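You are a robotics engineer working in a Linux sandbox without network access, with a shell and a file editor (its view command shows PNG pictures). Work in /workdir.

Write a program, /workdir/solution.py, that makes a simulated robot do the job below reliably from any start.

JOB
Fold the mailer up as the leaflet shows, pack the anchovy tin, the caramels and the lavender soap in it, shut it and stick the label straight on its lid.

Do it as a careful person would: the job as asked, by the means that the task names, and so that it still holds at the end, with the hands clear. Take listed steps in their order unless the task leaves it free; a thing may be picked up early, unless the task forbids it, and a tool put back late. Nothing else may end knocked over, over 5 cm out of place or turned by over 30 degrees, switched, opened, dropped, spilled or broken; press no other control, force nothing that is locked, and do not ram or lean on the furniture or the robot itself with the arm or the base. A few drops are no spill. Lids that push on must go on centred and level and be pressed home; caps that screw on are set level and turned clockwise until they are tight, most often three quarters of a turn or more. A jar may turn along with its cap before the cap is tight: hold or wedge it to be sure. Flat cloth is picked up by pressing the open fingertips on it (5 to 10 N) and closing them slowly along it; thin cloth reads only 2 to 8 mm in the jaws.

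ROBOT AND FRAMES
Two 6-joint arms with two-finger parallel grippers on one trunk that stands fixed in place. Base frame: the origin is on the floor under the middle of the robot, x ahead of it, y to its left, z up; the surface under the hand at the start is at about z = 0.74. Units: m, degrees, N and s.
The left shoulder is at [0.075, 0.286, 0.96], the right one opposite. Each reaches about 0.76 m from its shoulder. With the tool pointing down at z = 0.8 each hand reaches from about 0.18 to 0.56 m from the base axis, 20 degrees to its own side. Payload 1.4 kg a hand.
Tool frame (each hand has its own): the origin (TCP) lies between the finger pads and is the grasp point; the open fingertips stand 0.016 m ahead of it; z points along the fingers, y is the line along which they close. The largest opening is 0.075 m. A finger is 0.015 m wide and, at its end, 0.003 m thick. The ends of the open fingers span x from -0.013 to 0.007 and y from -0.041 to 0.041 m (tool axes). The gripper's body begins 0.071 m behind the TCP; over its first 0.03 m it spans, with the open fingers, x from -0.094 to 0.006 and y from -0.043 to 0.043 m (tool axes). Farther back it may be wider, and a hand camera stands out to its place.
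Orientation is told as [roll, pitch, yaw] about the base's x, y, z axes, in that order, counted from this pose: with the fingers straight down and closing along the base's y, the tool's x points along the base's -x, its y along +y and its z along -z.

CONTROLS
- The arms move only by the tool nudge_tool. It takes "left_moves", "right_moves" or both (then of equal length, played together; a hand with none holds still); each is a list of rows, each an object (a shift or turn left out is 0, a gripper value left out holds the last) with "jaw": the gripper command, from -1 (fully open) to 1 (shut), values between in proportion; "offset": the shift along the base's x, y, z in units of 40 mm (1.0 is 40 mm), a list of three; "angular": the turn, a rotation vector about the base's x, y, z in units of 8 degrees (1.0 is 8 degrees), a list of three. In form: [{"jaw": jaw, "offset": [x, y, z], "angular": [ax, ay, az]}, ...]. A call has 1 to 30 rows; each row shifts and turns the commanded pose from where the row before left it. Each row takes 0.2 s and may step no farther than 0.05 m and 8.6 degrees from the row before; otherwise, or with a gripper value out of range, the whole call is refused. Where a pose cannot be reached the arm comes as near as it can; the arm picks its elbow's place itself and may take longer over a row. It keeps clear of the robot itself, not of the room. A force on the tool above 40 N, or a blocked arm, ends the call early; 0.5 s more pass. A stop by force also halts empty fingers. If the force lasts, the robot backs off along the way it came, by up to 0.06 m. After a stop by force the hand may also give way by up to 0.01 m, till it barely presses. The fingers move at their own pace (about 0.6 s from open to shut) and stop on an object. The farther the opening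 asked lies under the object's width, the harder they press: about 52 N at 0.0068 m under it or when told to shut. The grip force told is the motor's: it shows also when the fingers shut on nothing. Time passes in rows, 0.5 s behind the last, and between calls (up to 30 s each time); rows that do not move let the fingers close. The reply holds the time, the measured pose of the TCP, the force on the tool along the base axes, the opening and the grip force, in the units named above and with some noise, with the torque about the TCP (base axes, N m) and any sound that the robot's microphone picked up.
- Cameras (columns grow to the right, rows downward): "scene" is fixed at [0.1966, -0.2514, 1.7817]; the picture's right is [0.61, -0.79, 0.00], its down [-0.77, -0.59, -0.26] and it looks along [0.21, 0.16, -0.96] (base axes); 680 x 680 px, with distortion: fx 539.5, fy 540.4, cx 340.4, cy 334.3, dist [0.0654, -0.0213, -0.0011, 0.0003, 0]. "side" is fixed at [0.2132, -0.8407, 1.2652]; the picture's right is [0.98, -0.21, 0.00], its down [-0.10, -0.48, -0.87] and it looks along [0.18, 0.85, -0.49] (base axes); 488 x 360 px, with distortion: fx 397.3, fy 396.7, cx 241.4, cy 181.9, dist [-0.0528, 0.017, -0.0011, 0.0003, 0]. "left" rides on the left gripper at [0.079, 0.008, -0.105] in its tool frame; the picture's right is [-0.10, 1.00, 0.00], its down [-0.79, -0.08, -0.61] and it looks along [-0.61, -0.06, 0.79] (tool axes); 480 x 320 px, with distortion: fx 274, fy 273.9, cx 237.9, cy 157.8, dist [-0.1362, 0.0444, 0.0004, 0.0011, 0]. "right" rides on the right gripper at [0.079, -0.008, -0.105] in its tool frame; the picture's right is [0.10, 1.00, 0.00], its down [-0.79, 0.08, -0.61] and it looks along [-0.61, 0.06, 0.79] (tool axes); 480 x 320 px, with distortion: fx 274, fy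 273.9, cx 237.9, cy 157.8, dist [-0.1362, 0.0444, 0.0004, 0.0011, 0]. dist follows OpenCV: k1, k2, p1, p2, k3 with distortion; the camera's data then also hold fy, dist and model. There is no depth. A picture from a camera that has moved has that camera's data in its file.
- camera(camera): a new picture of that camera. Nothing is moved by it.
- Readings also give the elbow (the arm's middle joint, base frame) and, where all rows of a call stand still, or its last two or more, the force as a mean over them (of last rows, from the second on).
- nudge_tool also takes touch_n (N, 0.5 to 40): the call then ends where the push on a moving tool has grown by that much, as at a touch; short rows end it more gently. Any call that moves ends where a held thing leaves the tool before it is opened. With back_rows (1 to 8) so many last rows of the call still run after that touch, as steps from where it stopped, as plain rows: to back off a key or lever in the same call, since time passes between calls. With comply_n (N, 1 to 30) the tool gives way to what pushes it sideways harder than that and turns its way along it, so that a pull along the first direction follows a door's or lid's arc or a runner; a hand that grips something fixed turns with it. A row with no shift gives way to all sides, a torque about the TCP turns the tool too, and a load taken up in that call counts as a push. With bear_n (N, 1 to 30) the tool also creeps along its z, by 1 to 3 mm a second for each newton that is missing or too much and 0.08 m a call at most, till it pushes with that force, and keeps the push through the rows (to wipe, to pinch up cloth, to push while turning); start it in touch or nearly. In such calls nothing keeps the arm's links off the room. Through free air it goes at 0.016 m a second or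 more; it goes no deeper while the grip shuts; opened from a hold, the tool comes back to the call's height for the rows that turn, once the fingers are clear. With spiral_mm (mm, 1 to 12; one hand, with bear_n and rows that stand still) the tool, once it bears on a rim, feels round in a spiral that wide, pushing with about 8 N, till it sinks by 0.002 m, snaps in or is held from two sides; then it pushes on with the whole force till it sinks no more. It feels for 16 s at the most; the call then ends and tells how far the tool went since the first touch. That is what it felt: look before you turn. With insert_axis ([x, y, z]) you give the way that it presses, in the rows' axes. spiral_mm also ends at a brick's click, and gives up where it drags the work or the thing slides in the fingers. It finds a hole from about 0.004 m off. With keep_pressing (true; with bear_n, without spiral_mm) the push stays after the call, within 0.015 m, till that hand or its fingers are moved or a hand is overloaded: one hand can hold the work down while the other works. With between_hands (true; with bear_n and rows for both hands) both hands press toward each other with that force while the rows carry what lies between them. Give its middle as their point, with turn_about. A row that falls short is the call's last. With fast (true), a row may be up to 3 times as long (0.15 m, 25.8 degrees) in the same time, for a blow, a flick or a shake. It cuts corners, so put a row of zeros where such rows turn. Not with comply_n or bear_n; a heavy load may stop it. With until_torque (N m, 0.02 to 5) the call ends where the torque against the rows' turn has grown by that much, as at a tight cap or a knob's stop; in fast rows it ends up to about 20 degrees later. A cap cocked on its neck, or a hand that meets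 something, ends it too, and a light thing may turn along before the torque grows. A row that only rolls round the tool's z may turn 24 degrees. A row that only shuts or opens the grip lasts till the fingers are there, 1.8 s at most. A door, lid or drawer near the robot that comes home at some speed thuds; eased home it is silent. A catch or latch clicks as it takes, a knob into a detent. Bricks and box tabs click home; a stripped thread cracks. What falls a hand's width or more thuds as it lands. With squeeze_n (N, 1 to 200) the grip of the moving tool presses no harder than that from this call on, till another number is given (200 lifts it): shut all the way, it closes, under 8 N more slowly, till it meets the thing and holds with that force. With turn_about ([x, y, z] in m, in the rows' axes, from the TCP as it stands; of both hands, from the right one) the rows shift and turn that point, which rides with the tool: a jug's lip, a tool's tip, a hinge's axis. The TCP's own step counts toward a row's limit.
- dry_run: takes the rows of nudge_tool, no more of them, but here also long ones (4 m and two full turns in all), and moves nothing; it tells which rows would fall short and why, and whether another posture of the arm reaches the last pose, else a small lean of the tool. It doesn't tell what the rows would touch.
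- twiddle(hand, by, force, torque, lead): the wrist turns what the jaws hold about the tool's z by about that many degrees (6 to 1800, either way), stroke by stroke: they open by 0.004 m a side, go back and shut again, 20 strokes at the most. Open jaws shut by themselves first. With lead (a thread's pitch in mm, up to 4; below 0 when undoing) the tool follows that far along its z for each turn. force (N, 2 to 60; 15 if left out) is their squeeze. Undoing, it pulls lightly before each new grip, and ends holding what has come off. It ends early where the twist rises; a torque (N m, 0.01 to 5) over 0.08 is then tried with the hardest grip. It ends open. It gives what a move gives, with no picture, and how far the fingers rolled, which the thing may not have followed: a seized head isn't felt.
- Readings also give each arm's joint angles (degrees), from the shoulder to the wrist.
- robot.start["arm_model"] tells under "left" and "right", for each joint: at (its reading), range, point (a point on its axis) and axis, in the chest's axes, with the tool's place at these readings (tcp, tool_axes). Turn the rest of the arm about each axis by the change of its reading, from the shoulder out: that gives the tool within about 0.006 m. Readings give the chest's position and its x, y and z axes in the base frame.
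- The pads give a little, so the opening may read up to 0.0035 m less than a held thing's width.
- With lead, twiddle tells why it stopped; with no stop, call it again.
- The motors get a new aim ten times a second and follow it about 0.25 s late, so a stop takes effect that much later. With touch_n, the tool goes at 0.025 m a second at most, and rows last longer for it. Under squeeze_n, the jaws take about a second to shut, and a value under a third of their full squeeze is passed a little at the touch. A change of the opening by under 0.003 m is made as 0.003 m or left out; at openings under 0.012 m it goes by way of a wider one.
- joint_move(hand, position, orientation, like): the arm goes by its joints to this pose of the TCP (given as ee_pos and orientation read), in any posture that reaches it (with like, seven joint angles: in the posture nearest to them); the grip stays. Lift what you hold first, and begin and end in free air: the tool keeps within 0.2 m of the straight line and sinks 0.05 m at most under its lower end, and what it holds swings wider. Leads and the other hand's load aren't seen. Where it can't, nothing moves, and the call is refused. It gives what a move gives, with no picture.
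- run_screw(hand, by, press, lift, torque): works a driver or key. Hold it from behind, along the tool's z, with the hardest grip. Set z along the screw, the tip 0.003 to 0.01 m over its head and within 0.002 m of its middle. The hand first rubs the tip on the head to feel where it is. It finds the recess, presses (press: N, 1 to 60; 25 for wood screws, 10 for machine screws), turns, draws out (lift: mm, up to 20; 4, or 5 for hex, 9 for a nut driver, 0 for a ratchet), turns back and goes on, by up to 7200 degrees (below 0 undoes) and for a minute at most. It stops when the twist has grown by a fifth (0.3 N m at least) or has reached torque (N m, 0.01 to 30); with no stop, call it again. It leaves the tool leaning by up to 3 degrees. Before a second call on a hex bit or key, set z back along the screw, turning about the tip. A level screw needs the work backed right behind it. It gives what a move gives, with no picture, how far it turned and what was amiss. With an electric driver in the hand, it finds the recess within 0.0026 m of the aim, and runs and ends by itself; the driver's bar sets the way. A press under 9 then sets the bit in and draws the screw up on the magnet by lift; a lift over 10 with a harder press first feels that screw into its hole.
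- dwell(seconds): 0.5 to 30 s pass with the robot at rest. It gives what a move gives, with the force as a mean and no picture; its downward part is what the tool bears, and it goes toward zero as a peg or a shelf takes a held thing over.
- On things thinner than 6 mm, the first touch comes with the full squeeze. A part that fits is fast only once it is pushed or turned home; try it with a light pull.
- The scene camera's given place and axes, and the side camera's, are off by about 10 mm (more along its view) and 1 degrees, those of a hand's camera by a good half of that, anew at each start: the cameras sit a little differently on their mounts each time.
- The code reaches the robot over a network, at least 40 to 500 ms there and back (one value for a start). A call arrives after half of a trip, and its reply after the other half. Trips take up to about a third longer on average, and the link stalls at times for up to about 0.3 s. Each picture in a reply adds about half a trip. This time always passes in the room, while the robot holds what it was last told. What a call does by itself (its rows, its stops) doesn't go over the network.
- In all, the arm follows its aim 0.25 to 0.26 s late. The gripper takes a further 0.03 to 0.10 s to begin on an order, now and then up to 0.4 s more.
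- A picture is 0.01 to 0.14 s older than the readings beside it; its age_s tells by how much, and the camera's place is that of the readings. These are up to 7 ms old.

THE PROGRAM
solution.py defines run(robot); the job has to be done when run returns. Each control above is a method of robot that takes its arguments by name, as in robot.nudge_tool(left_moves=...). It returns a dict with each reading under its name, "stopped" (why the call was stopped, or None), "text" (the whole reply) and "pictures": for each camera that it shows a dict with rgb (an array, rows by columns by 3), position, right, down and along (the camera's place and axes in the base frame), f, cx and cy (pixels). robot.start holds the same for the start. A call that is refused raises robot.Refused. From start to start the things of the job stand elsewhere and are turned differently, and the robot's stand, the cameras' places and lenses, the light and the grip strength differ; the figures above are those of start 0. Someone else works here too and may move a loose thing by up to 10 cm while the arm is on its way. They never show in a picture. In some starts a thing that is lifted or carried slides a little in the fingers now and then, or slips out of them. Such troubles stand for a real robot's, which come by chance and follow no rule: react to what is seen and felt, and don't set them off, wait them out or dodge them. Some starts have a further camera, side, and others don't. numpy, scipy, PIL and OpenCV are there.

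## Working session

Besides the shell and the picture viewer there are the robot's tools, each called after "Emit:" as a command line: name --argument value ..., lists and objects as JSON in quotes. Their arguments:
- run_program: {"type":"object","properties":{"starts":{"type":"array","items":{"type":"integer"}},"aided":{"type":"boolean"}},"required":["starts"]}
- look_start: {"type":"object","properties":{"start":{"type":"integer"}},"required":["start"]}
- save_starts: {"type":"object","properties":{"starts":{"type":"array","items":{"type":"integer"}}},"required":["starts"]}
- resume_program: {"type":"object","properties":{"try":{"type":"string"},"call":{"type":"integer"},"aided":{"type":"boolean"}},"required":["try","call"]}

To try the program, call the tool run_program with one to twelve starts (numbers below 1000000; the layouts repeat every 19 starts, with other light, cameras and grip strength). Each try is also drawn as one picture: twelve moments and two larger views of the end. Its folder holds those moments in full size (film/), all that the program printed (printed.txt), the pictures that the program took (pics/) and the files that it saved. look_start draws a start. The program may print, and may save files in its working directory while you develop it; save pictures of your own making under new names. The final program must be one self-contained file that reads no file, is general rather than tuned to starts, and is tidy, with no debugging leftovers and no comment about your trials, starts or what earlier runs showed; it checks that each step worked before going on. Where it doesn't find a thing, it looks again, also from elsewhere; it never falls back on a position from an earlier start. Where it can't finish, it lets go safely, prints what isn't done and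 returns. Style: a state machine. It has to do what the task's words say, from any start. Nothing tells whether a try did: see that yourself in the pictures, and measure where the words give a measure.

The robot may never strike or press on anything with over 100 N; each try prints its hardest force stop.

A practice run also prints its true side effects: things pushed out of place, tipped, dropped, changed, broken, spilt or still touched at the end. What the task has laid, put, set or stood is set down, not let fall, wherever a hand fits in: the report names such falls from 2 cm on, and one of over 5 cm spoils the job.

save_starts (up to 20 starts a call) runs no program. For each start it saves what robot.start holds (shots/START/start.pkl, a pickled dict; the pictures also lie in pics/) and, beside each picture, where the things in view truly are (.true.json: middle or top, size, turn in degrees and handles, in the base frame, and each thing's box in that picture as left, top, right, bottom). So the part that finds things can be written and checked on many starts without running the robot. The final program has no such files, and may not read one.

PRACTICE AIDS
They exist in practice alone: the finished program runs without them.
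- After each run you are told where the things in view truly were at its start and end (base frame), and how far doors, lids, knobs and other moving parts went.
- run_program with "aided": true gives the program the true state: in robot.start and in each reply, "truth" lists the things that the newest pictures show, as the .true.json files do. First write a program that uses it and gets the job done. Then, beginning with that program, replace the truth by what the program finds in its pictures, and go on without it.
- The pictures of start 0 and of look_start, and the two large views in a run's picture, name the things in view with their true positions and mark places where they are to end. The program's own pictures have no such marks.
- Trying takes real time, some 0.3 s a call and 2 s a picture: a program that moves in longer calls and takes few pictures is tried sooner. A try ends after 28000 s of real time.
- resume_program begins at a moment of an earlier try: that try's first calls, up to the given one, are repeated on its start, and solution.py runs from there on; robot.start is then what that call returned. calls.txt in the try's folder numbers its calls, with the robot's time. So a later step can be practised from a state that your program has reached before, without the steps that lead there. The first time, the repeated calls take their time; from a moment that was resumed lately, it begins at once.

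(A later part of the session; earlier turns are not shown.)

View /tmp/v.png

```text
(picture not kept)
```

```bash
cd /workdir; cat src/a_motion.py
```

```text
import re
from collections import Counter, namedtuple
from contextlib import suppress
from types import SimpleNamespace

import numpy as np
import cv2
from scipy.spatial.transform import Rotation

HANDS = ("left", "right")
SIDE = {"left": 1.0, "right": -1.0}
OTHER = {"left": "right", "right": "left"}
TABLE = 0.74
OPEN, SHUT = -1.0, 1.0


class Trouble(Exception):
    """A step that could not be done."""


class Overload(Trouble):
    """The robot has stopped a move that pushed too hard."""


# ---------------------------------------------------------------- geometry

def length(v):
    return np.linalg.norm(v, axis=-1)


def unit(v):
    v = np.asarray(v, float)
    return v / length(v)[..., None]


def turn(v):
    """Rotation matrix of a rotation vector."""
    return cv2.Rodrigues(np.asarray(v, float))[0]


def rx(degrees):
    return turn([np.radians(degrees), 0, 0])


def ry(degrees):
    return turn([0, np.radians(degrees), 0])


def rz(degrees):
    return turn([0, 0, np.radians(degrees)])


def frame(p=(0, 0, 0), R=np.eye(3)):
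    T = np.eye(4)
    T[:3, :3] = R
    T[:3, 3] = p
    return T


def inverse(T):
    return frame(-T[:3, :3].T @ T[:3, 3], T[:3, :3].T)


def place(T, points):
    """Points as moved by a pose, or by each of a stack of poses."""
    shift = T[..., :3, 3] if T.ndim == 2 or np.ndim(points) == 1 else T[..., None, :3, 3]
    return np.asarray(points, float) @ np.swapaxes(T[..., :3, :3], -1, -2) + shift


def gap(A, B):
    """Shift and rotation vector that lead from pose B to pose A."""
    R = A[:3, :3] @ B[:3, :3].T
    axis = np.array([R[2, 1] - R[1, 2], R[0, 2] - R[2, 0], R[1, 0] - R[0, 1]]) / 2
    sine = np.sqrt(axis @ axis)
    angle = np.arctan2(sine, (np.trace(R) - 1) / 2)
    if angle > 3.0:
        return np.r_[A[:3, 3] - B[:3, 3], Rotation.from_matrix(R).as_rotvec()]
    return np.r_[A[:3, 3] - B[:3, 3], axis * (angle / sine if sine > 1e-9 else 1.0)]


def moved(T, step):
    return frame(T[:3, 3] + step[:3], turn(step[3:]) @ T[:3, :3])


def shifted(T, shift):
    return frame(T[:3, 3] + shift, T[:3, :3])


def wrap(degrees, period=360.0):
    return (degrees + period / 2) % period - period / 2


def heading(T):
    return np.degrees(np.arctan2(T[1, 0], T[0, 0]))


def on_table(x, y, yaw):
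    return frame([x, y, TABLE], rz(yaw))


DOWN = np.diag([-1.0, 1.0, -1.0])
TIP = np.array([0.001, 0.0, 0.016])


def aim(yaw=0.0, ahead=0.0, leftward=0.0):
    """Tool axes: fingers down, turned by yaw, then swung so that they point ahead and to the left."""
    return turn(np.radians([leftward, -ahead, 0])) @ rz(yaw) @ DOWN


def tip_at(point, R, tip=TIP):
    """The tool pose that puts a point of the tool, by default its tip, on a point."""
    return frame(np.asarray(point, float) - R @ tip, R)


def attitude(R):
    """The angles of aim that give these tool axes."""
    axis = np.cross([0, 0, -1.0], R[:, 2])
    sine = np.linalg.norm(axis)
    swing = axis * (np.arctan2(sine, -R[2, 2]) / sine if sine > 1e-9 else 1.0)
    return np.array([heading(turn(-swing) @ R @ DOWN), -np.degrees(swing[1]), np.degrees(swing[0])])


def line(A, B, step=0.03, swing=5.0):
    """Poses from A to B with the tip on a straight line; the wrist never turns round the back."""
    a, b = place(A, TIP), place(B, TIP)
    first, change = attitude(A[:3, :3]), attitude(B[:3, :3]) - attitude(A[:3, :3])
    n = int(max(1, np.ceil(np.linalg.norm(b - a) / step), np.ceil(np.linalg.norm(change * [0.7, 1, 1]) / swing)))
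    return [tip_at(a + (b - a) * k / n, aim(*(first + change * k / n))) for k in range(1, n + 1)]


# ---------------------------------------------------------------- arms

JOINTS = [0, 1, 3, 4, 5, 6]
WRIST = np.array([-0.044, 0.0, -0.1663, 1.0])  # where the last two axes meet, in the tool's frame
FRICTION = np.radians([0.35, 1.35, 1.15, 0.85, 0.8, 0.85])
SAG = np.radians([0.0, 0.0, 0.3, -0.1, 0.0, 0.0])
STIFFNESS = np.array([80.0, 80, 80, 10, 10, 10])
WRIST_SAG = np.radians([0, 0, 0, 1.0, 1.5, 0])
# Errors of an arm: joint zeros, gear ratios, give under weight, backlash, foot, camera mount.
ERROR_SIZES = np.r_[[0.03] * 6, [0.012] * 6, [0, 0.002, 0.003, 0.01, 0.01, 0], [0.002] * 6,
                    [0.003] * 3, [0.006] * 3, [0.005] * 3, [0.01] * 3] + 1e-9


class Arm:
    """Kinematics of one arm, its calibration, and the state of its command."""

    contact = TIP
    adrift = False

    def __init__(self, name, start):
        model, chest = start["arm_model"][name], np.array(start["chest position"])
        self.name = name
        self.zero = np.radians(model["at"])[JOINTS]
        self.limits = np.radians(model["range"])[JOINTS]
        self.points = np.array(model["point"])[JOINTS] + chest
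        self.axes = np.array([unit(model["axis"][j]) for j in JOINTS])
        self.lines = np.stack([np.c_[self.points, np.ones(6)], np.c_[self.axes, np.zeros(6)]], -1)
        self.twists = np.zeros((6, 4, 4))
        self.twists[:, :3, :3] = np.cross(self.axes[:, None], -np.eye(3))
        self.twists[:, :3, 3] = np.cross(self.points, self.axes)
        self.tool = frame(model["tcp"] + chest, Rotation.from_matrix(np.transpose(model["tool_axes"])).as_matrix())
        self.middle = np.radians([30, 35, 85, 55, 90, 0])
        self.errors = np.zeros(len(ERROR_SIZES))
        self.lead = np.c_[-SAG, FRICTION]
        self.doubt = np.tile(np.eye(2) * np.radians(0.4) ** 2, (6, 1, 1))
        self.read(start)
        self.restart()

    def chain(self, q):
        """The tool's pose, and a point and the direction of each joint's axis; q may be a stack."""
        angles = (q - self.zero)[..., None, None]
        turns = np.eye(4) + np.sin(angles) * self.twists + (1 - np.cos(angles)) * (self.twists @ self.twists)
        for j in range(1, 6):
            turns[..., j, :, :] = turns[..., j - 1, :, :] @ turns[..., j, :, :]
        lines = turns @ self.lines
        return turns[..., 5, :, :] @ self.tool, lines[..., :3, 0], lines[..., :3, 1]

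    def posture(self, T):
        """The joints, elbow up, for a stack of poses; beyond its reach the elbow comes out below zero."""
        T = inverse(self.foot(self.errors)) @ T
        s, z = SIDE[self.name], T[..., :3, 2]
        wrist = T[..., :3, :] @ WRIST - [0.06, s * 0.3, 0.96]
        swing = np.arctan2(wrist[..., 1], wrist[..., 0])
        ahead = np.stack([np.cos(swing), np.sin(swing), 0 * swing], -1)
        across = np.stack([-np.sin(swing), np.cos(swing), 0 * swing], -1)
        pitch = np.arctan2(-z[..., 2], (z * ahead).sum(-1))
        out = (wrist * ahead).sum(-1) - 0.02 - 0.074 * np.cos(pitch)
        up = wrist[..., 2] + 0.074 * np.sin(pitch)
        upper, fore, kink = 0.264, np.hypot(0.245, 0.06), np.arctan2(0.06, 0.245)
        cosine = (out ** 2 + up ** 2 - upper ** 2 - fore ** 2) / (2 * upper * fore)
        bend = np.arccos(np.clip(cosine, -1, 1))
        shoulder = np.arctan2(out, up) - np.arctan2(fore * np.sin(bend), upper + fore * np.cos(bend))
        elbow = bend + kink - 3 * np.maximum(cosine - 1, 0)
        top = ahead * np.sin(pitch)[..., None] + np.cos(pitch)[..., None] * [0, 0, 1.0]
        roll = np.arctan2((T[..., :3, 1] * top).sum(-1), -(T[..., :3, 0] * top).sum(-1))
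        sway = np.arcsin(np.clip((z * across).sum(-1), -1, 1))
        return np.stack([-s * swing, shoulder, elbow, pitch - shoulder - elbow + np.pi / 2, np.pi / 2 + s * sway, -s * roll], -1)

    def jacobian(self, q):
        T, points, axes = self.chain(q)
        r = T[:3, 3] - points
        return T, np.vstack([(axes[:, [1, 2, 0]] * r[:, [2, 0, 1]] - axes[:, [2, 0, 1]] * r[:, [1, 2, 0]]).T, axes.T])

    def weight(self, q):
        """Rough torque of the arm's weight about each joint."""
        T, points, axes = self.chain(q)
        centres = np.vstack([points[0], (points[1:5] + points[2:6]) / 2, place(T, [-0.035, 0, -0.11])])
        masses = 9.81 * np.array([0, 1.4, 1.0, 0.45, 0.4, 0.7])
        moments = np.cumsum((centres * masses[:, None])[::-1], 0)[::-1] - points * np.cumsum(masses[::-1])[::-1, None]
        return axes[:, 1] * moments[:, 0] - axes[:, 0] * moments[:, 1]

    def joint_errors(self, errors, q, weight, play):
        return errors[:6] + errors[6:12] * (q - self.middle) + errors[12:18] * weight + errors[18:24] * play

    @staticmethod
    def foot(errors):
        return frame(errors[24:27], turn(errors[27:30]))

    def true_pose(self, errors, q, weight, play):
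        return self.foot(errors) @ self.chain(q + self.joint_errors(errors, q, weight, play))[0]

    def recalibrate(self, errors):
        """Take new errors; the arm stays where it is."""
        self.errors = errors
        self.goal = self.true_pose(errors, self.goal_q, self.weight(self.goal_q), 0)

    def solve(self, T):
        """Joint readings at which the tool truly has the pose T."""
        q, T = self.posture(T), inverse(self.foot(self.errors)) @ T
        if self.room(q) > -10:
            now, J = self.jacobian(q)
            q = q + np.linalg.solve(J.T @ J + 1e-6 * np.eye(6), J.T @ gap(T, now))
        return q - self.joint_errors(self.errors, q - self.errors[:6], self.weight(q), 0)

    def room(self, q):
        """Degrees left to the nearest joint limit, or to the stretched elbow."""
        return np.degrees(np.minimum(np.minimum(q - self.limits[:, 0], self.limits[:, 1] - q).min(-1), q[..., 2] - np.radians(20)))

    def slack(self, q):
        """Room (m) to the end of the reach and to the joints' limits, where a degree counts as 3 mm."""
        return np.minimum((self.room(q - self.errors[:6]) - 2.5) * 0.003, 0.516 * (1 - np.cos((q[..., 2] - 0.24) / 2)) - 0.008)

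    def read(self, reply):
        R = Rotation.from_euler("xyz", reply[self.name + "_orientation"], degrees=True).as_matrix() @ DOWN
        self.read_pose = frame(reply[self.name + "_ee_pos"], R)
        q = np.radians(reply[self.name + "_joint angles"])[JOINTS]
        T, J = self.jacobian(q)
        trust = np.array([10, 10, 10, 1, 1, 1.0])
        J = J * trust[:, None]
        self.q = q + np.linalg.solve(J.T @ J + np.eye(6), J.T @ (gap(self.read_pose, T) * trust))
        self.opening = reply[self.name + "_opening"]
        self.force = np.array(reply[self.name + "_ft_force"])

    @property
    def pose(self):
        return self.true_pose(self.errors, self.q, self.weight(self.q), self.play)

    @property
    def tip(self):
        return place(self.pose, TIP)

    def restart(self):
        """Take the command to stand where the arm is."""
        self.command, self.goal_q = self.read_pose.copy(), self.q.copy()
        self.play, self.push, self.before = np.zeros(6), np.zeros(3), self.q.copy()
        self.goal = self.pose

    def wanted(self):
        return self.goal_q - self.errors[18:24] * self.play

    def order(self):
        """The command that leads the joints by their friction, their sag and the push that is asked."""
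        q = self.wanted()
        lead = self.lead[:, 0] + self.play * self.lead[:, 1] - WRIST_SAG * self.weight(q)
        give = self.levers(q).T @ self.push / STIFFNESS
        shares = np.linspace(0, 1, 41)
        trails = length((lead + np.outer(shares, give)) @ self.jacobian(q)[1][:3].T)
        give *= shares[trails < 0.055 + 0.0037 * length(self.push)].max(initial=0.0)  # an arm that trails by more counts as blocked
        return self.chain(np.clip(q + lead + give, self.limits[:, 0] + 0.04, self.limits[:, 1] - 0.04))[0]

    def levers(self, q):
        T, points, axes = self.chain(q)
        return np.cross(axes, place(T, self.contact) - points).T

    def felt(self):
        """The force with which the tip pushes, from how far the joints are held back."""
        levers = self.levers(self.q)
        torque = (self.wanted() - self.q) * STIFFNESS + levers.T @ self.push
        trust = 1 / (FRICTION * STIFFNESS)
        return np.linalg.lstsq(levers.T * trust[:, None], torque * trust, rcond=None)[0]

    def plan(self, path, push=None):
        """The commands for a path of true poses; push is one force to ramp to, or one for each pose."""
        push = np.zeros(3) if push is None else np.asarray(push, float)
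        pushes = push if push.ndim == 2 else np.linspace(self.push, push, len(path) + 1)[1:]
        joints, commands = [self.solve(T) for T in path], []
        if self.room(np.array(joints)).min() < min(1.5, self.room(self.goal_q) - 0.5):
            raise Trouble(f"the {self.name} hand can't reach {np.round(path[-1][:3, 3], 3)}")
        for T, q, self.push in zip(path, joints, pushes):
            self.play = np.clip(self.play + (q - self.goal_q) / np.radians(0.15), -1, 1)
            self.goal, self.goal_q = T, q
            commands.append(self.order())
        return commands

    def learn(self):
        """After a move in free air: refine by how much each joint has to be led."""
        miss, went = self.wanted() - self.q, self.q - self.before
        drift = np.radians(0.04 + 0.15 * min(1.0, np.abs(went).max() / 0.3)) ** 2
        for j in range(6):
            self.doubt[j] += np.eye(2) * drift
            sliding = went[j] * self.play[j] > np.radians(0.15)
            if abs(self.play[j]) > 0.9 and (sliding or miss[j] * self.play[j] > 0) and abs(miss[j]) < 0.05:
                row = np.array([1.0, self.play[j]])
                gain = self.doubt[j] @ row / (row @ self.doubt[j] @ row + np.radians(0.13) ** 2)
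                self.lead[j] = np.clip(self.lead[j] + gain * miss[j], [-0.017, 0.0], [0.017, 0.044])
                self.doubt[j] -= np.outer(gain, row @ self.doubt[j])

    def correct(self):
        """The command that takes up what the joints still lack."""
        miss = self.wanted() - self.q
        self.play = np.where(np.abs(miss) > np.radians([0.1, 0.15, 0.15, 0.25, 0.25, 0.4]), np.sign(miss), self.play)
        return self.order()

    def miss(self):
        return gap(self.goal, self.pose)


class Hands:
    """Moves both arms along paths of true tool poses."""

    carrying = False

    def __init__(self, robot):
        self.robot = robot
        self.arms = {h: Arm(h, robot.start) for h in HANDS}
        self.reply = robot.start
        self.heard = ""

    def __getitem__(self, hand):
        return self.arms[hand]

    def call(self, tool, **arguments):
        reply = getattr(self.robot, tool)(**arguments)
        self.heard += "".join(row for row in reply["text"].splitlines() if row.startswith("heard"))
        if "left_ee_pos" in reply:
            self.reply = reply
            for arm in self.arms.values():
                arm.read(reply)
        return reply

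    def send(self, commands, jaws=None, free=False, **options):
        """Play lists of commands, one for each hand that moves; free says that they end in free air."""
        count = max(len(c) for c in commands.values())
        commands = {h: [self[h].command] + c + c[-1:] * (count - len(c)) for h, c in commands.items()}
        jaws = {h: np.pad(np.atleast_1d(j), (0, count), "edge") for h, j in (jaws or {}).items() if j is not None}
        rows = []
        for k in range(count):
            steps = {h: gap(c[k + 1], c[k]) for h, c in commands.items()}
            parts = int(max(max(length(s[:3]) / 0.048, length(s[3:]) / 0.145) for s in steps.values())) + 1
            rows += [{h: (s / parts, {"jaw": float(jaws[h][k])} if h in jaws else {}) for h, s in steps.items()}] * parts
        for h in commands:
            self[h].before = self[h].q.copy()
        while rows:
            played = self.play(rows[:30], **options)
            if played is None:
                if max(length(gap(c[-1], self[h].command) * [1, 1, 1, 0.2, 0.2, 0.2]) for h, c in commands.items()) > 0.04:
                    raise Trouble("an arm fell short of its path")
                break
            rows = rows[played:]
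        for h in commands:
            if free and not self[h].adrift:
                self[h].learn()

    def play(self, rows, **options):
        """Play rows, each a step and a jaw for the hands that move. Gives how many are done, or None if one fell short.

        Card that springs from between the fingers stops the arms; they then take up their commands again.
        """
        reply = self.call("nudge_tool", **{h + "_moves": [{"offset": (row[h][0][:3] / 0.04).tolist(), **row[h][1],
                                                           "angular": (np.degrees(row[h][0][3:]) / 8).tolist()} for row in rows]
                                           for h in rows[0]}, **options)
        stop = reply["stopped"]
        short = re.search(r"(\w+) hand out of reach.*?row (\d+).*?short by ([\d.]+) m", reply["text"])
        last = re.search(r"row (\d+)", stop or "")
        played = int(last[1] if last else short[2] if short else len(rows))
        for h in rows[0]:
            for k, row in enumerate(rows[:played], 1):
                lost = float(short[3]) if short and short[1] == h and k == played else 0.0
                self[h].command = moved(self[h].command, row[h][0] * max(0.0, 1 - lost / (length(row[h][0][:3]) + 1e-9)))
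        for h, arm in self.arms.items():
            arm.adrift |= bool(stop or short and h in rows[0])
        if stop and (self.carrying or "left the tool" not in stop):
            for arm in self.arms.values():
                arm.restart()
            raise (Overload if "passed its limit" in stop else Trouble)(stop)
        if stop:
            commands = {h: [arm.command] for h, arm in self.arms.items()}
            for arm in self.arms.values():
                arm.command = arm.read_pose.copy()
            self.send(commands)
        return None if short and not stop else played

    def ease(self, hand):
        """Take the lead out of the command: the hand stays where it is, and pushes no more."""
        arm, command = self[hand], self[hand].command
        arm.restart()
        arm.command = command
        self.send({hand: line(command, arm.order(), 0.015) + [arm.order()] * 2})

    def anchor(self, hand):
        """In free air: make sure that the command stands where it is thought to."""
        arm = self[hand]
        angles = Rotation.from_matrix(arm.command[:3, :3] @ DOWN).as_euler("xyz", degrees=True)
        try:
            self.call("joint_move", hand=hand, position=arm.command[:3, 3].tolist(), orientation=angles.tolist(),
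                      like=self.reply[hand + "_joint angles"])
            arm.adrift = False
        except self.robot.Refused:
            arm.adrift = True

    def follow(self, paths, jaws=None, rest=0, pushes=None, **options):
        commands = {h: self[h].plan(path, (pushes or {}).get(h)) for h, path in paths.items()}
        self.send({h: c + c[-1:] * rest for h, c in commands.items()}, jaws, **options)

    def go(self, hand, *poses, step=0.03, jaw=None, rest=0, push=None, **options):
        """Straight lines through the poses, slowly over the last stretch."""
        path = [self[hand].goal]
        for T in poses:
            path += line(path[-1], T, step)
        path[-1:] = line(path[-2], path[-1], 0.0101)
        self.follow({hand: path[1:]}, {hand: jaw}, rest, {hand: push}, **options)

    def press(self, hand, push, rows=3):
        """Stay, and push with this force."""
        self.follow({hand: [self[hand].goal] * rows}, pushes={hand: push})

    def settle(self, hand, within=0.0012, tries=3):
        """In free air: correct the command till the tip is where it should be."""
        arm = self[hand]
        for _ in range(tries):
            miss = arm.miss()
            if np.linalg.norm(miss[:3]) < within and np.linalg.norm(miss[3:]) < 0.015:
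                break
            self.send({hand: [arm.correct()] * 2}, free=True)

    def limber(self):
        """Rock all joints a little, to learn their friction."""
        middle = {h: np.clip(arm.goal_q, arm.limits[:, 0] + 0.12, arm.limits[:, 1] - 0.12) for h, arm in self.arms.items()}
        for sign in (1, -1, 1, -1):
            paths = {}
            for h, arm in self.arms.items():
                end = middle[h] + sign * np.radians([2, 2, -2, 2, 2, 2])
                paths[h] = [arm.true_pose(arm.errors, q, arm.weight(q), 0) for q in np.linspace(arm.goal_q, end, 5)[1:]]
            self.follow(paths, rest=1, free=True)

    def grip(self, hand, jaw, **options):
        self.send({hand: [self[hand].command] * 2}, {hand: jaw}, **options)

    def picture(self, camera):
        return self.call("camera", camera=camera)["pictures"][camera]
```

```bash
cd /workdir; cat src/c_room.py; cat dev/lg.py; cat dev/devrun.py
```

```text
# ---------------------------------------------------------------- keeping clear

def arm_balls():
    """Balls that cover an arm: link, place, radius and which way the ball goes with the jaws."""
    balls = [(0, x, 0, 0.007, 0.05, 0) for x in (-0.2, -0.165, -0.125, -0.085, -0.045)]
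    balls += [(0, -0.25, 0, -0.044, 0.066, 0), (1, -0.036, 0, 0.027, 0.047, 0), (1, 0.07, 0, -0.067, 0.031, 0),
              (1, 0.103, 0, -0.069, 0.025, 0), (1, 0.045, 0, -0.03, 0.035, 0), (1, 0.03, 0, -0.04, 0.03, 0), (1, 0.04, 0, -0.074, 0.033, 0),
              (2, 0, 0, -0.03, 0.03, 0), (3, -0.044, 0, -0.14, 0.031, 0), (3, -0.044, 0, -0.11, 0.031, 0),
              (3, 0.088, 0, -0.115, 0.025, 0), (3, 0.04, 0, -0.125, 0.012, 0)]
    pairs = [(1, 0, 0.012, 0, 0.033, 0), (3, -0.1, 0.034, -0.099, 0.013, 0), (3, -0.085, 0.035, -0.105, 0.016, 0),
             (3, -0.044, 0.04, -0.1, 0.014, 0)]
    pairs += [(3, x, y, -0.086, 0.015, 0) for x in (-0.08, -0.056, -0.032, -0.009) for y in (0.01, 0.029)]
    for z, thick in ((-0.06, 0.024), (-0.045, 0.017), (-0.03, 0.011), (-0.018, 0.008), (-0.008, 0.006), (0.002, 0.0045), (0.01, 0.0035)):
        r = max(thick / 2, 0.003)
        back = np.interp(z, [-0.058, -0.03, 0.016], [-0.094, -0.047, -0.005]) + 1.3 * r
        count = int((0.007 - back) / max(1.5 * r, 0.008)) + 2
        pairs += [(3, x, thick - r, z, r, 1) for x in np.linspace(0.007 - r, min(back, 0.007 - r), count)]
    return np.array(balls + pairs + [(k, x, -y, z, r, -j) for k, x, y, z, r, j in pairs])


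BALLS = arm_balls()
RADII = BALLS[:, 4]


def balls_at(arm, q, opening, balls=BALLS):
    """The middles of an arm's balls; q and the opening may be stacks."""
    T, points, axes = arm.chain(q)
    pitch, top, roll = axes[..., 3, :], SIDE[arm.name] * axes[..., 4, :], -SIDE[arm.name] * axes[..., 5, :]
    fore = unit(points[..., 3, :] - points[..., 2, :])
    fore = fore * np.cos(0.24) + np.cross(pitch, fore) * np.sin(0.24)
    links = [np.stack([fore, pitch, np.cross(fore, pitch), points[..., 3, :]], -2),
             np.stack([top, pitch, np.cross(top, pitch), points[..., 3, :]], -2),
             np.stack([top, np.cross(roll, top), roll, points[..., 5, :]], -2), np.swapaxes(T[..., :3, :], -1, -2)]
    local = np.c_[balls[:, 1:4], np.ones(len(balls))]
    middles = np.empty(q.shape[:-1] + (len(balls), 3))
    for k, link in enumerate(links):
        middles[..., balls[:, 0] == k, :] = local[balls[:, 0] == k] @ link
    return place(arm.foot(arm.errors), middles + balls[:, 5:6] * (np.asarray(opening)[..., None] / 2 * T[..., :3, 1])[..., None, :])


class Slab:
    """A convex outline with a thickness, standing on the x-y plane of a pose."""

    def __init__(self, pose, outline, thickness):
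        outline = cv2.convexHull(np.float32(outline))[:, 0].astype(float)
        sides = unit(np.roll(outline, -1, 0) - outline)
        normals = np.c_[sides[:, 1], -sides[:, 0]]
        normals = np.vstack([normals, unit(normals + np.roll(normals, 1, 0))])
        planes = np.c_[normals, 0 * normals[:, 0], -(normals * np.vstack([outline, outline])).sum(1)]
        self.planes = np.vstack([[0, 0, 1, -thickness / 2], planes]) @ inverse(pose)
        self.half = thickness / 2

    def distance(self, points):
        """How far points lie outside the slab; below zero inside it."""
        off = self.planes[:, :3] @ points.reshape(-1, 3).T + self.planes[:, 3:]
        beside, above = off[1:].max(0), abs(off[0]) - self.half
        outside = np.hypot(np.maximum(beside, 0), np.maximum(above, 0))
        return (outside + np.minimum(np.maximum(beside, above), 0)).reshape(points.shape[:-1])


def off_robot(arm, points):
    """How far points lie from the robot's trunk and shoulders, as told by the foot of an arm."""
    x, y, z = np.moveaxis(place(inverse(arm.foot(arm.errors)), points), -1, 0)
    ahead, above = x - 0.16, abs(z - 0.8275) - 0.0375
    trunk = np.hypot(np.maximum(ahead, 0), np.maximum(above, 0)) + np.minimum(np.maximum(ahead, above), 0)
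    return np.minimum(trunk, np.sqrt((x - 0.065) ** 2 + (abs(y) - 0.3) ** 2 + np.maximum(z - 0.96, 0) ** 2) - 0.055)


def between(balls, radii, others, other_radii):
    """The least room between two sets of balls, or stacks of sets."""
    squares = (balls ** 2).sum(-1)[..., None] + (others ** 2).sum(-1)[..., None, :] - 2 * balls @ np.swapaxes(others, -1, -2)
    return (np.sqrt(np.maximum(squares, 0)) - radii[:, None] - other_radii).min((-1, -2))


class Router:
    """Finds ways for one arm between slabs, the table, the robot and the other arm."""

    def __init__(self, hands, hand, slabs, opening, load=None):
        self.arm, self.slabs, self.opening, self.load = hands[hand], slabs, opening, load
        other = hands[OTHER[hand]]
        self.other = balls_at(other, other.posture(other.goal), other.opening)

    def room(self, poses):
        """The least room (m) that is left at each pose."""
        poses = np.asarray(poses)
        q = self.arm.posture(poses)
        balls, radii = balls_at(self.arm, q, self.opening), RADII
        rooms = [self.arm.slack(q), (off_robot(self.arm, balls) - radii).min(-1) - 0.008,
                 between(balls, radii, self.other, radii) - 0.008,
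                 (balls[..., 2] - radii + np.where(BALLS[:, 5] == 0, -0.004, 0.03)).min(-1) - TABLE]
        if self.load is not None:
            balls, radii = np.concatenate([balls, place(poses, self.load)], -2), np.r_[radii, [0.009] * len(self.load)]
        return np.min(rooms + [(slab.distance(balls) - radii).min(-1) for slab in self.slabs], 0)

    def route(self, goal, margin=0.02):
        """Poses that lead to the goal."""
        start, s = self.arm.goal, SIDE[self.arm.name]
        first, last = self.room([start, goal])
        if last < -0.01:
            raise Trouble(f"the {self.arm.name} hand has no room at {np.round(goal[:3, 3], 3)}")
        ends = np.array([np.r_[place(T, TIP), attitude(T[:3, :3])] for T in (start, goal)])
        home = np.array([0.3, s * 0.28, TABLE + 0.14, 0, 12, 0])
        ways = [[], [np.r_[home[:3], ends[1, 3:]]], [np.r_[home[:3], ends[0, 3:]]], [home], list(ends + [0, 0, 0.05, 0, 0, 0])]
        chance = np.random.default_rng(0)
        for k in range(200):
            count = 1 if k < 70 else 2
            middles = [ends[0] + (ends[1] - ends[0]) * (j + chance.uniform(0.1, 0.9)) / count for j in range(count)]
            ways.append([m + [-0.02, s * 0.04, 0.04, 0, 5, 0] + chance.normal(0, [0.05, 0.08, 0.04, 30, 12, 12]) for m in middles])
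        best, most = None, -0.025
        for way in ways:
            poses = [tip_at(v[:3], aim(*v[3:])) for v in way] + [goal]
            path = np.array([T for A, B in zip([start] + poses, poses) for T in line(A, B, 0.022, 8.0)])
            due = np.minimum(margin, np.minimum(*[room - 0.003 + 0.15 * length(place(path, TIP) - end[:3])
                                                  for room, end in zip((first, last), ends)]))
            spare = (self.room(path) - due).min()
            if spare > most and self.arm.slack(self.arm.posture(path)).min() > min(first, last, 0.002) - 0.002:
                best, most = poses, spare
            if most >= -0.001:
                break
        if best is None:
            raise Trouble(f"the {self.arm.name} hand finds no way to {np.round(goal[:3, 3], 3)}")
        return best
import pickle,sys,glob,numpy as np
sys.path.insert(0,'/workdir/dev')
from rig2 import *
def LOG(run): return stream(glob.glob(f'/workdir/runs/{run}*')[0]+'/log.pkl')
def tr(l,names): 
    T={NAMES[t['name']]:t['now'] for t in l['r'].get('truth',[]) if t['name'] in NAMES}
    return ' '.join(f"{AB[c]}={T[c]:.0f}" for c in T if AB[c] in names)
if __name__=='__main__':
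    L=LOG(sys.argv[1]);a,b=map(int,sys.argv[2:4]);h=sys.argv[4];names=sys.argv[5].split(',')
    for l in L:
        r=l['r']
        if a<=l['n']<=b and l['name']!='camera':
            m=[t for t in r.get('truth',[]) if t['name']=='mailer']
            print(l['n'],l['name'][:5],np.array(r[h+'_ee_pos'])*1e3,'op %.1f g%.0f'%(r[h+'_opening']*1e3,r[h+'_grip_force']),'F',np.array(r[h+'_ft_force']).round(),tr(l,names),m and (np.array(m[0]['centre'])*1e3).round(),[x[:90] for x in r['text'].split('\n') if x.startswith(('heard','stopped')) or 'short' in x] or '')
"""Development harness: loads src/*.py into one namespace, logs calls, snapshots for resuming."""
import glob, pickle, sys, types, os, numpy as np
def load_src():
    if 'sol' in sys.modules: return sys.modules['sol']
    m=types.ModuleType('sol');sys.modules['sol']=m
    for f in sorted(glob.glob('/workdir/src/*.py')):
        exec(compile(open(f).read(),f,'exec'),m.__dict__)
    return m
S=load_src()
np.set_printoptions(precision=1,suppress=True,linewidth=200)
class Spy:
    """Wraps the robot: counts calls, keeps truth, logs."""
    def __init__(s,robot,n=0):
        s._r=robot;s.start=robot.start;s.Refused=robot.Refused;s.n=n;s.log=open('log.pkl','wb');s.truth={t['name']:t for t in robot.start.get('truth',[])};s.fresh=set(s.truth);s.hook=None
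    def __getattr__(s,name):
        def f(**kw):
            r=getattr(s._r,name)(**kw);s.n+=1
            for t in r.get('truth',[]): s.truth[t['name']]=t
            s.fresh={t['name'] for t in r.get('truth',[])}
            for t in r.get('truth',[]):
                w=t['name'].split()
                if w[-1]=='ear' and f'mailer {w[2]} wall' not in s.fresh and f'mailer {w[2]} wall' in s.truth and abs(t['axis'][2])>0.3:
                    a=np.array(t['axis'])*np.sign(t['axis'][2]);n=f'mailer {w[2]} wall';y=np.radians(s.truth['mailer']['yaw']+90)
                    s.truth[n]={**s.truth[n],'now':np.degrees(np.arctan2(a[2],(a[0]*np.cos(y)+a[1]*np.sin(y))*(1 if w[2]=='back' else -1)))};s.fresh.add(n)
            pickle.dump(dict(n=s.n,name=name,kw=kw,r={k:v for k,v in r.items() if k!='pictures'}),s.log);s.log.flush()
            if r.get('stopped'): print(f'   [{s.n}] STOPPED',r['stopped'])
            for l in r['text'].split('\n'):
                if l.split(':')[0] in ('sound','heard','sounds','note') or 'short' in l: print(f'   [{s.n}] >>',l[:200])
            return r
        return f
    def angles(s):
        ab=lambda n:''.join(w[0] for w in n.split()[1:]).upper()
        return ' '.join(f"{ab(n)}={t['now']:.0f}{'' if n in s.fresh else '?'}" for n,t in sorted(s.truth.items()) if 'now' in t and abs(t['now'])>2.5)
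    def box(s):
        m=s.truth.get('mailer');return m and '%.0f %.0f %.0f y%.0f t%.0f'%(*np.array(m['centre'])*1e3,m['yaw']+90,m['tilt'])
def snap(obj,hands):
    spy=hands.robot;hands.robot=None
    pickle.dump(obj,open(f'ctx_{spy.n}.pkl','wb'));hands.robot=spy
    print(f'--- snapshot at call {spy.n}')
def restore(run,n):
    return pickle.load(open(glob.glob(f'/workdir/runs/{run}')[0]+f'/ctx_{n}.pkl','rb'))
def show(hs,h,msg='',B=None):
    a=hs[h];B=np.eye(4) if B is None else B
    tip=S.place(S.inverse(B),a.tip)*1e3;m=a.miss()
    print(f"[{hs.robot.n}] {msg} {h[0]} tip {tip} miss {B[:3,:3].T@m[:3]*1e3} felt {B[:3,:3].T@a.felt()} | {hs.robot.angles()} | {hs.robot.box()}")
def TOP():
    c=S.Folder
    while c.__subclasses__(): c=c.__subclasses__()[0]
    return c

def stream(path):
    out=[];f=open(path,'rb')
    while True:
        try: out.append(pickle.load(f))
        except EOFError: break
    return out[0] if len(out)==1 and isinstance(out[0],list) else out
```

```bash
cd /workdir; python3 dev/lg.py 094_start5 987 1016 right L 2>&1 | cut -c1-200
```

```text
987 joint [ 318.8 -256.9  917.7] op 44.8 g0 F [4. 1. 0.] L=91 [] 
988 nudge [ 362.  -401.8  816.6] op 29.8 g0 F [1. 2. 4.] L=91 [] 
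991 nudge [ 411.  -404.5  817.3] op 29.8 g0 F [-4.  2.  3.] L=91 [] 
992 nudge [ 409.1 -406.5  815. ] op 29.8 g0 F [-4. -0.  3.] L=91 [] 
993 nudge [ 409.9 -404.4  812.9] op 29.8 g0 F [-3. -2.  2.] L=91 [] 
994 nudge [ 408.2 -403.4  812.2] op 29.8 g0 F [ 3. -1. -5.] L=91 [] 
995 nudge [ 411.2 -404.1  827.5] op 0.4 g14 F [1. 1. 0.] L=91 [] 
996 nudge [ 413.1 -403.   909.6] op 0.4 g13 F [ 5. -1. -2.] L=91 [] 
1001 joint [ 412.9 -402.9  909.4] op 0.4 g13 F [ 4. -1. -2.] L=91 [] 
1002 nudge [383.7 -14.8 893.9] op 0.4 g13 F [-0. -5.  2.] L=91 [] 
1006 nudge [385.  -13.4 876.7] op 0.4 g13 F [-0.  1.  2.] L=91 [] 
1007 nudge [387.9 -18.3 871.7] op 0.4 g13 F [ 2. 11. -2.] L=91 [] 
1008 nudge [386.1 -21.6 874.8] op 0.4 g12 F [-1. -1. -2.] L=91 [] 
1009 nudge [390.3 -13.5 878.2] op 0.4 g13 F [ 0.  5. -3.] L=91 [] 
1010 nudge [374.5 -15.6 849.5] op 0.4 g13 F [ 1. -0.  2.] L=91 [] 
1011 nudge [369.  -16.4 829.9] op 0.4 g13 F [ 1. -3.  7.] L=91 [] 
1012 nudge [374.7 -17.7 839.5] op 14.4 g0 F [ 0. -1. -2.] L=91 [] 
1013 nudge [358.4 -16.3 837.2] op 14.4 g0 F [ 4.  7. -2.] L=91 [] 
1014 nudge [334.6 -17.8 837.8] op 14.4 g0 F [ 3.  8. -3.] L=91 [] 
1015 nudge [338.2 -19.4 883.1] op 14.4 g0 F [-1. -3. -2.] L=91 [] 
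```

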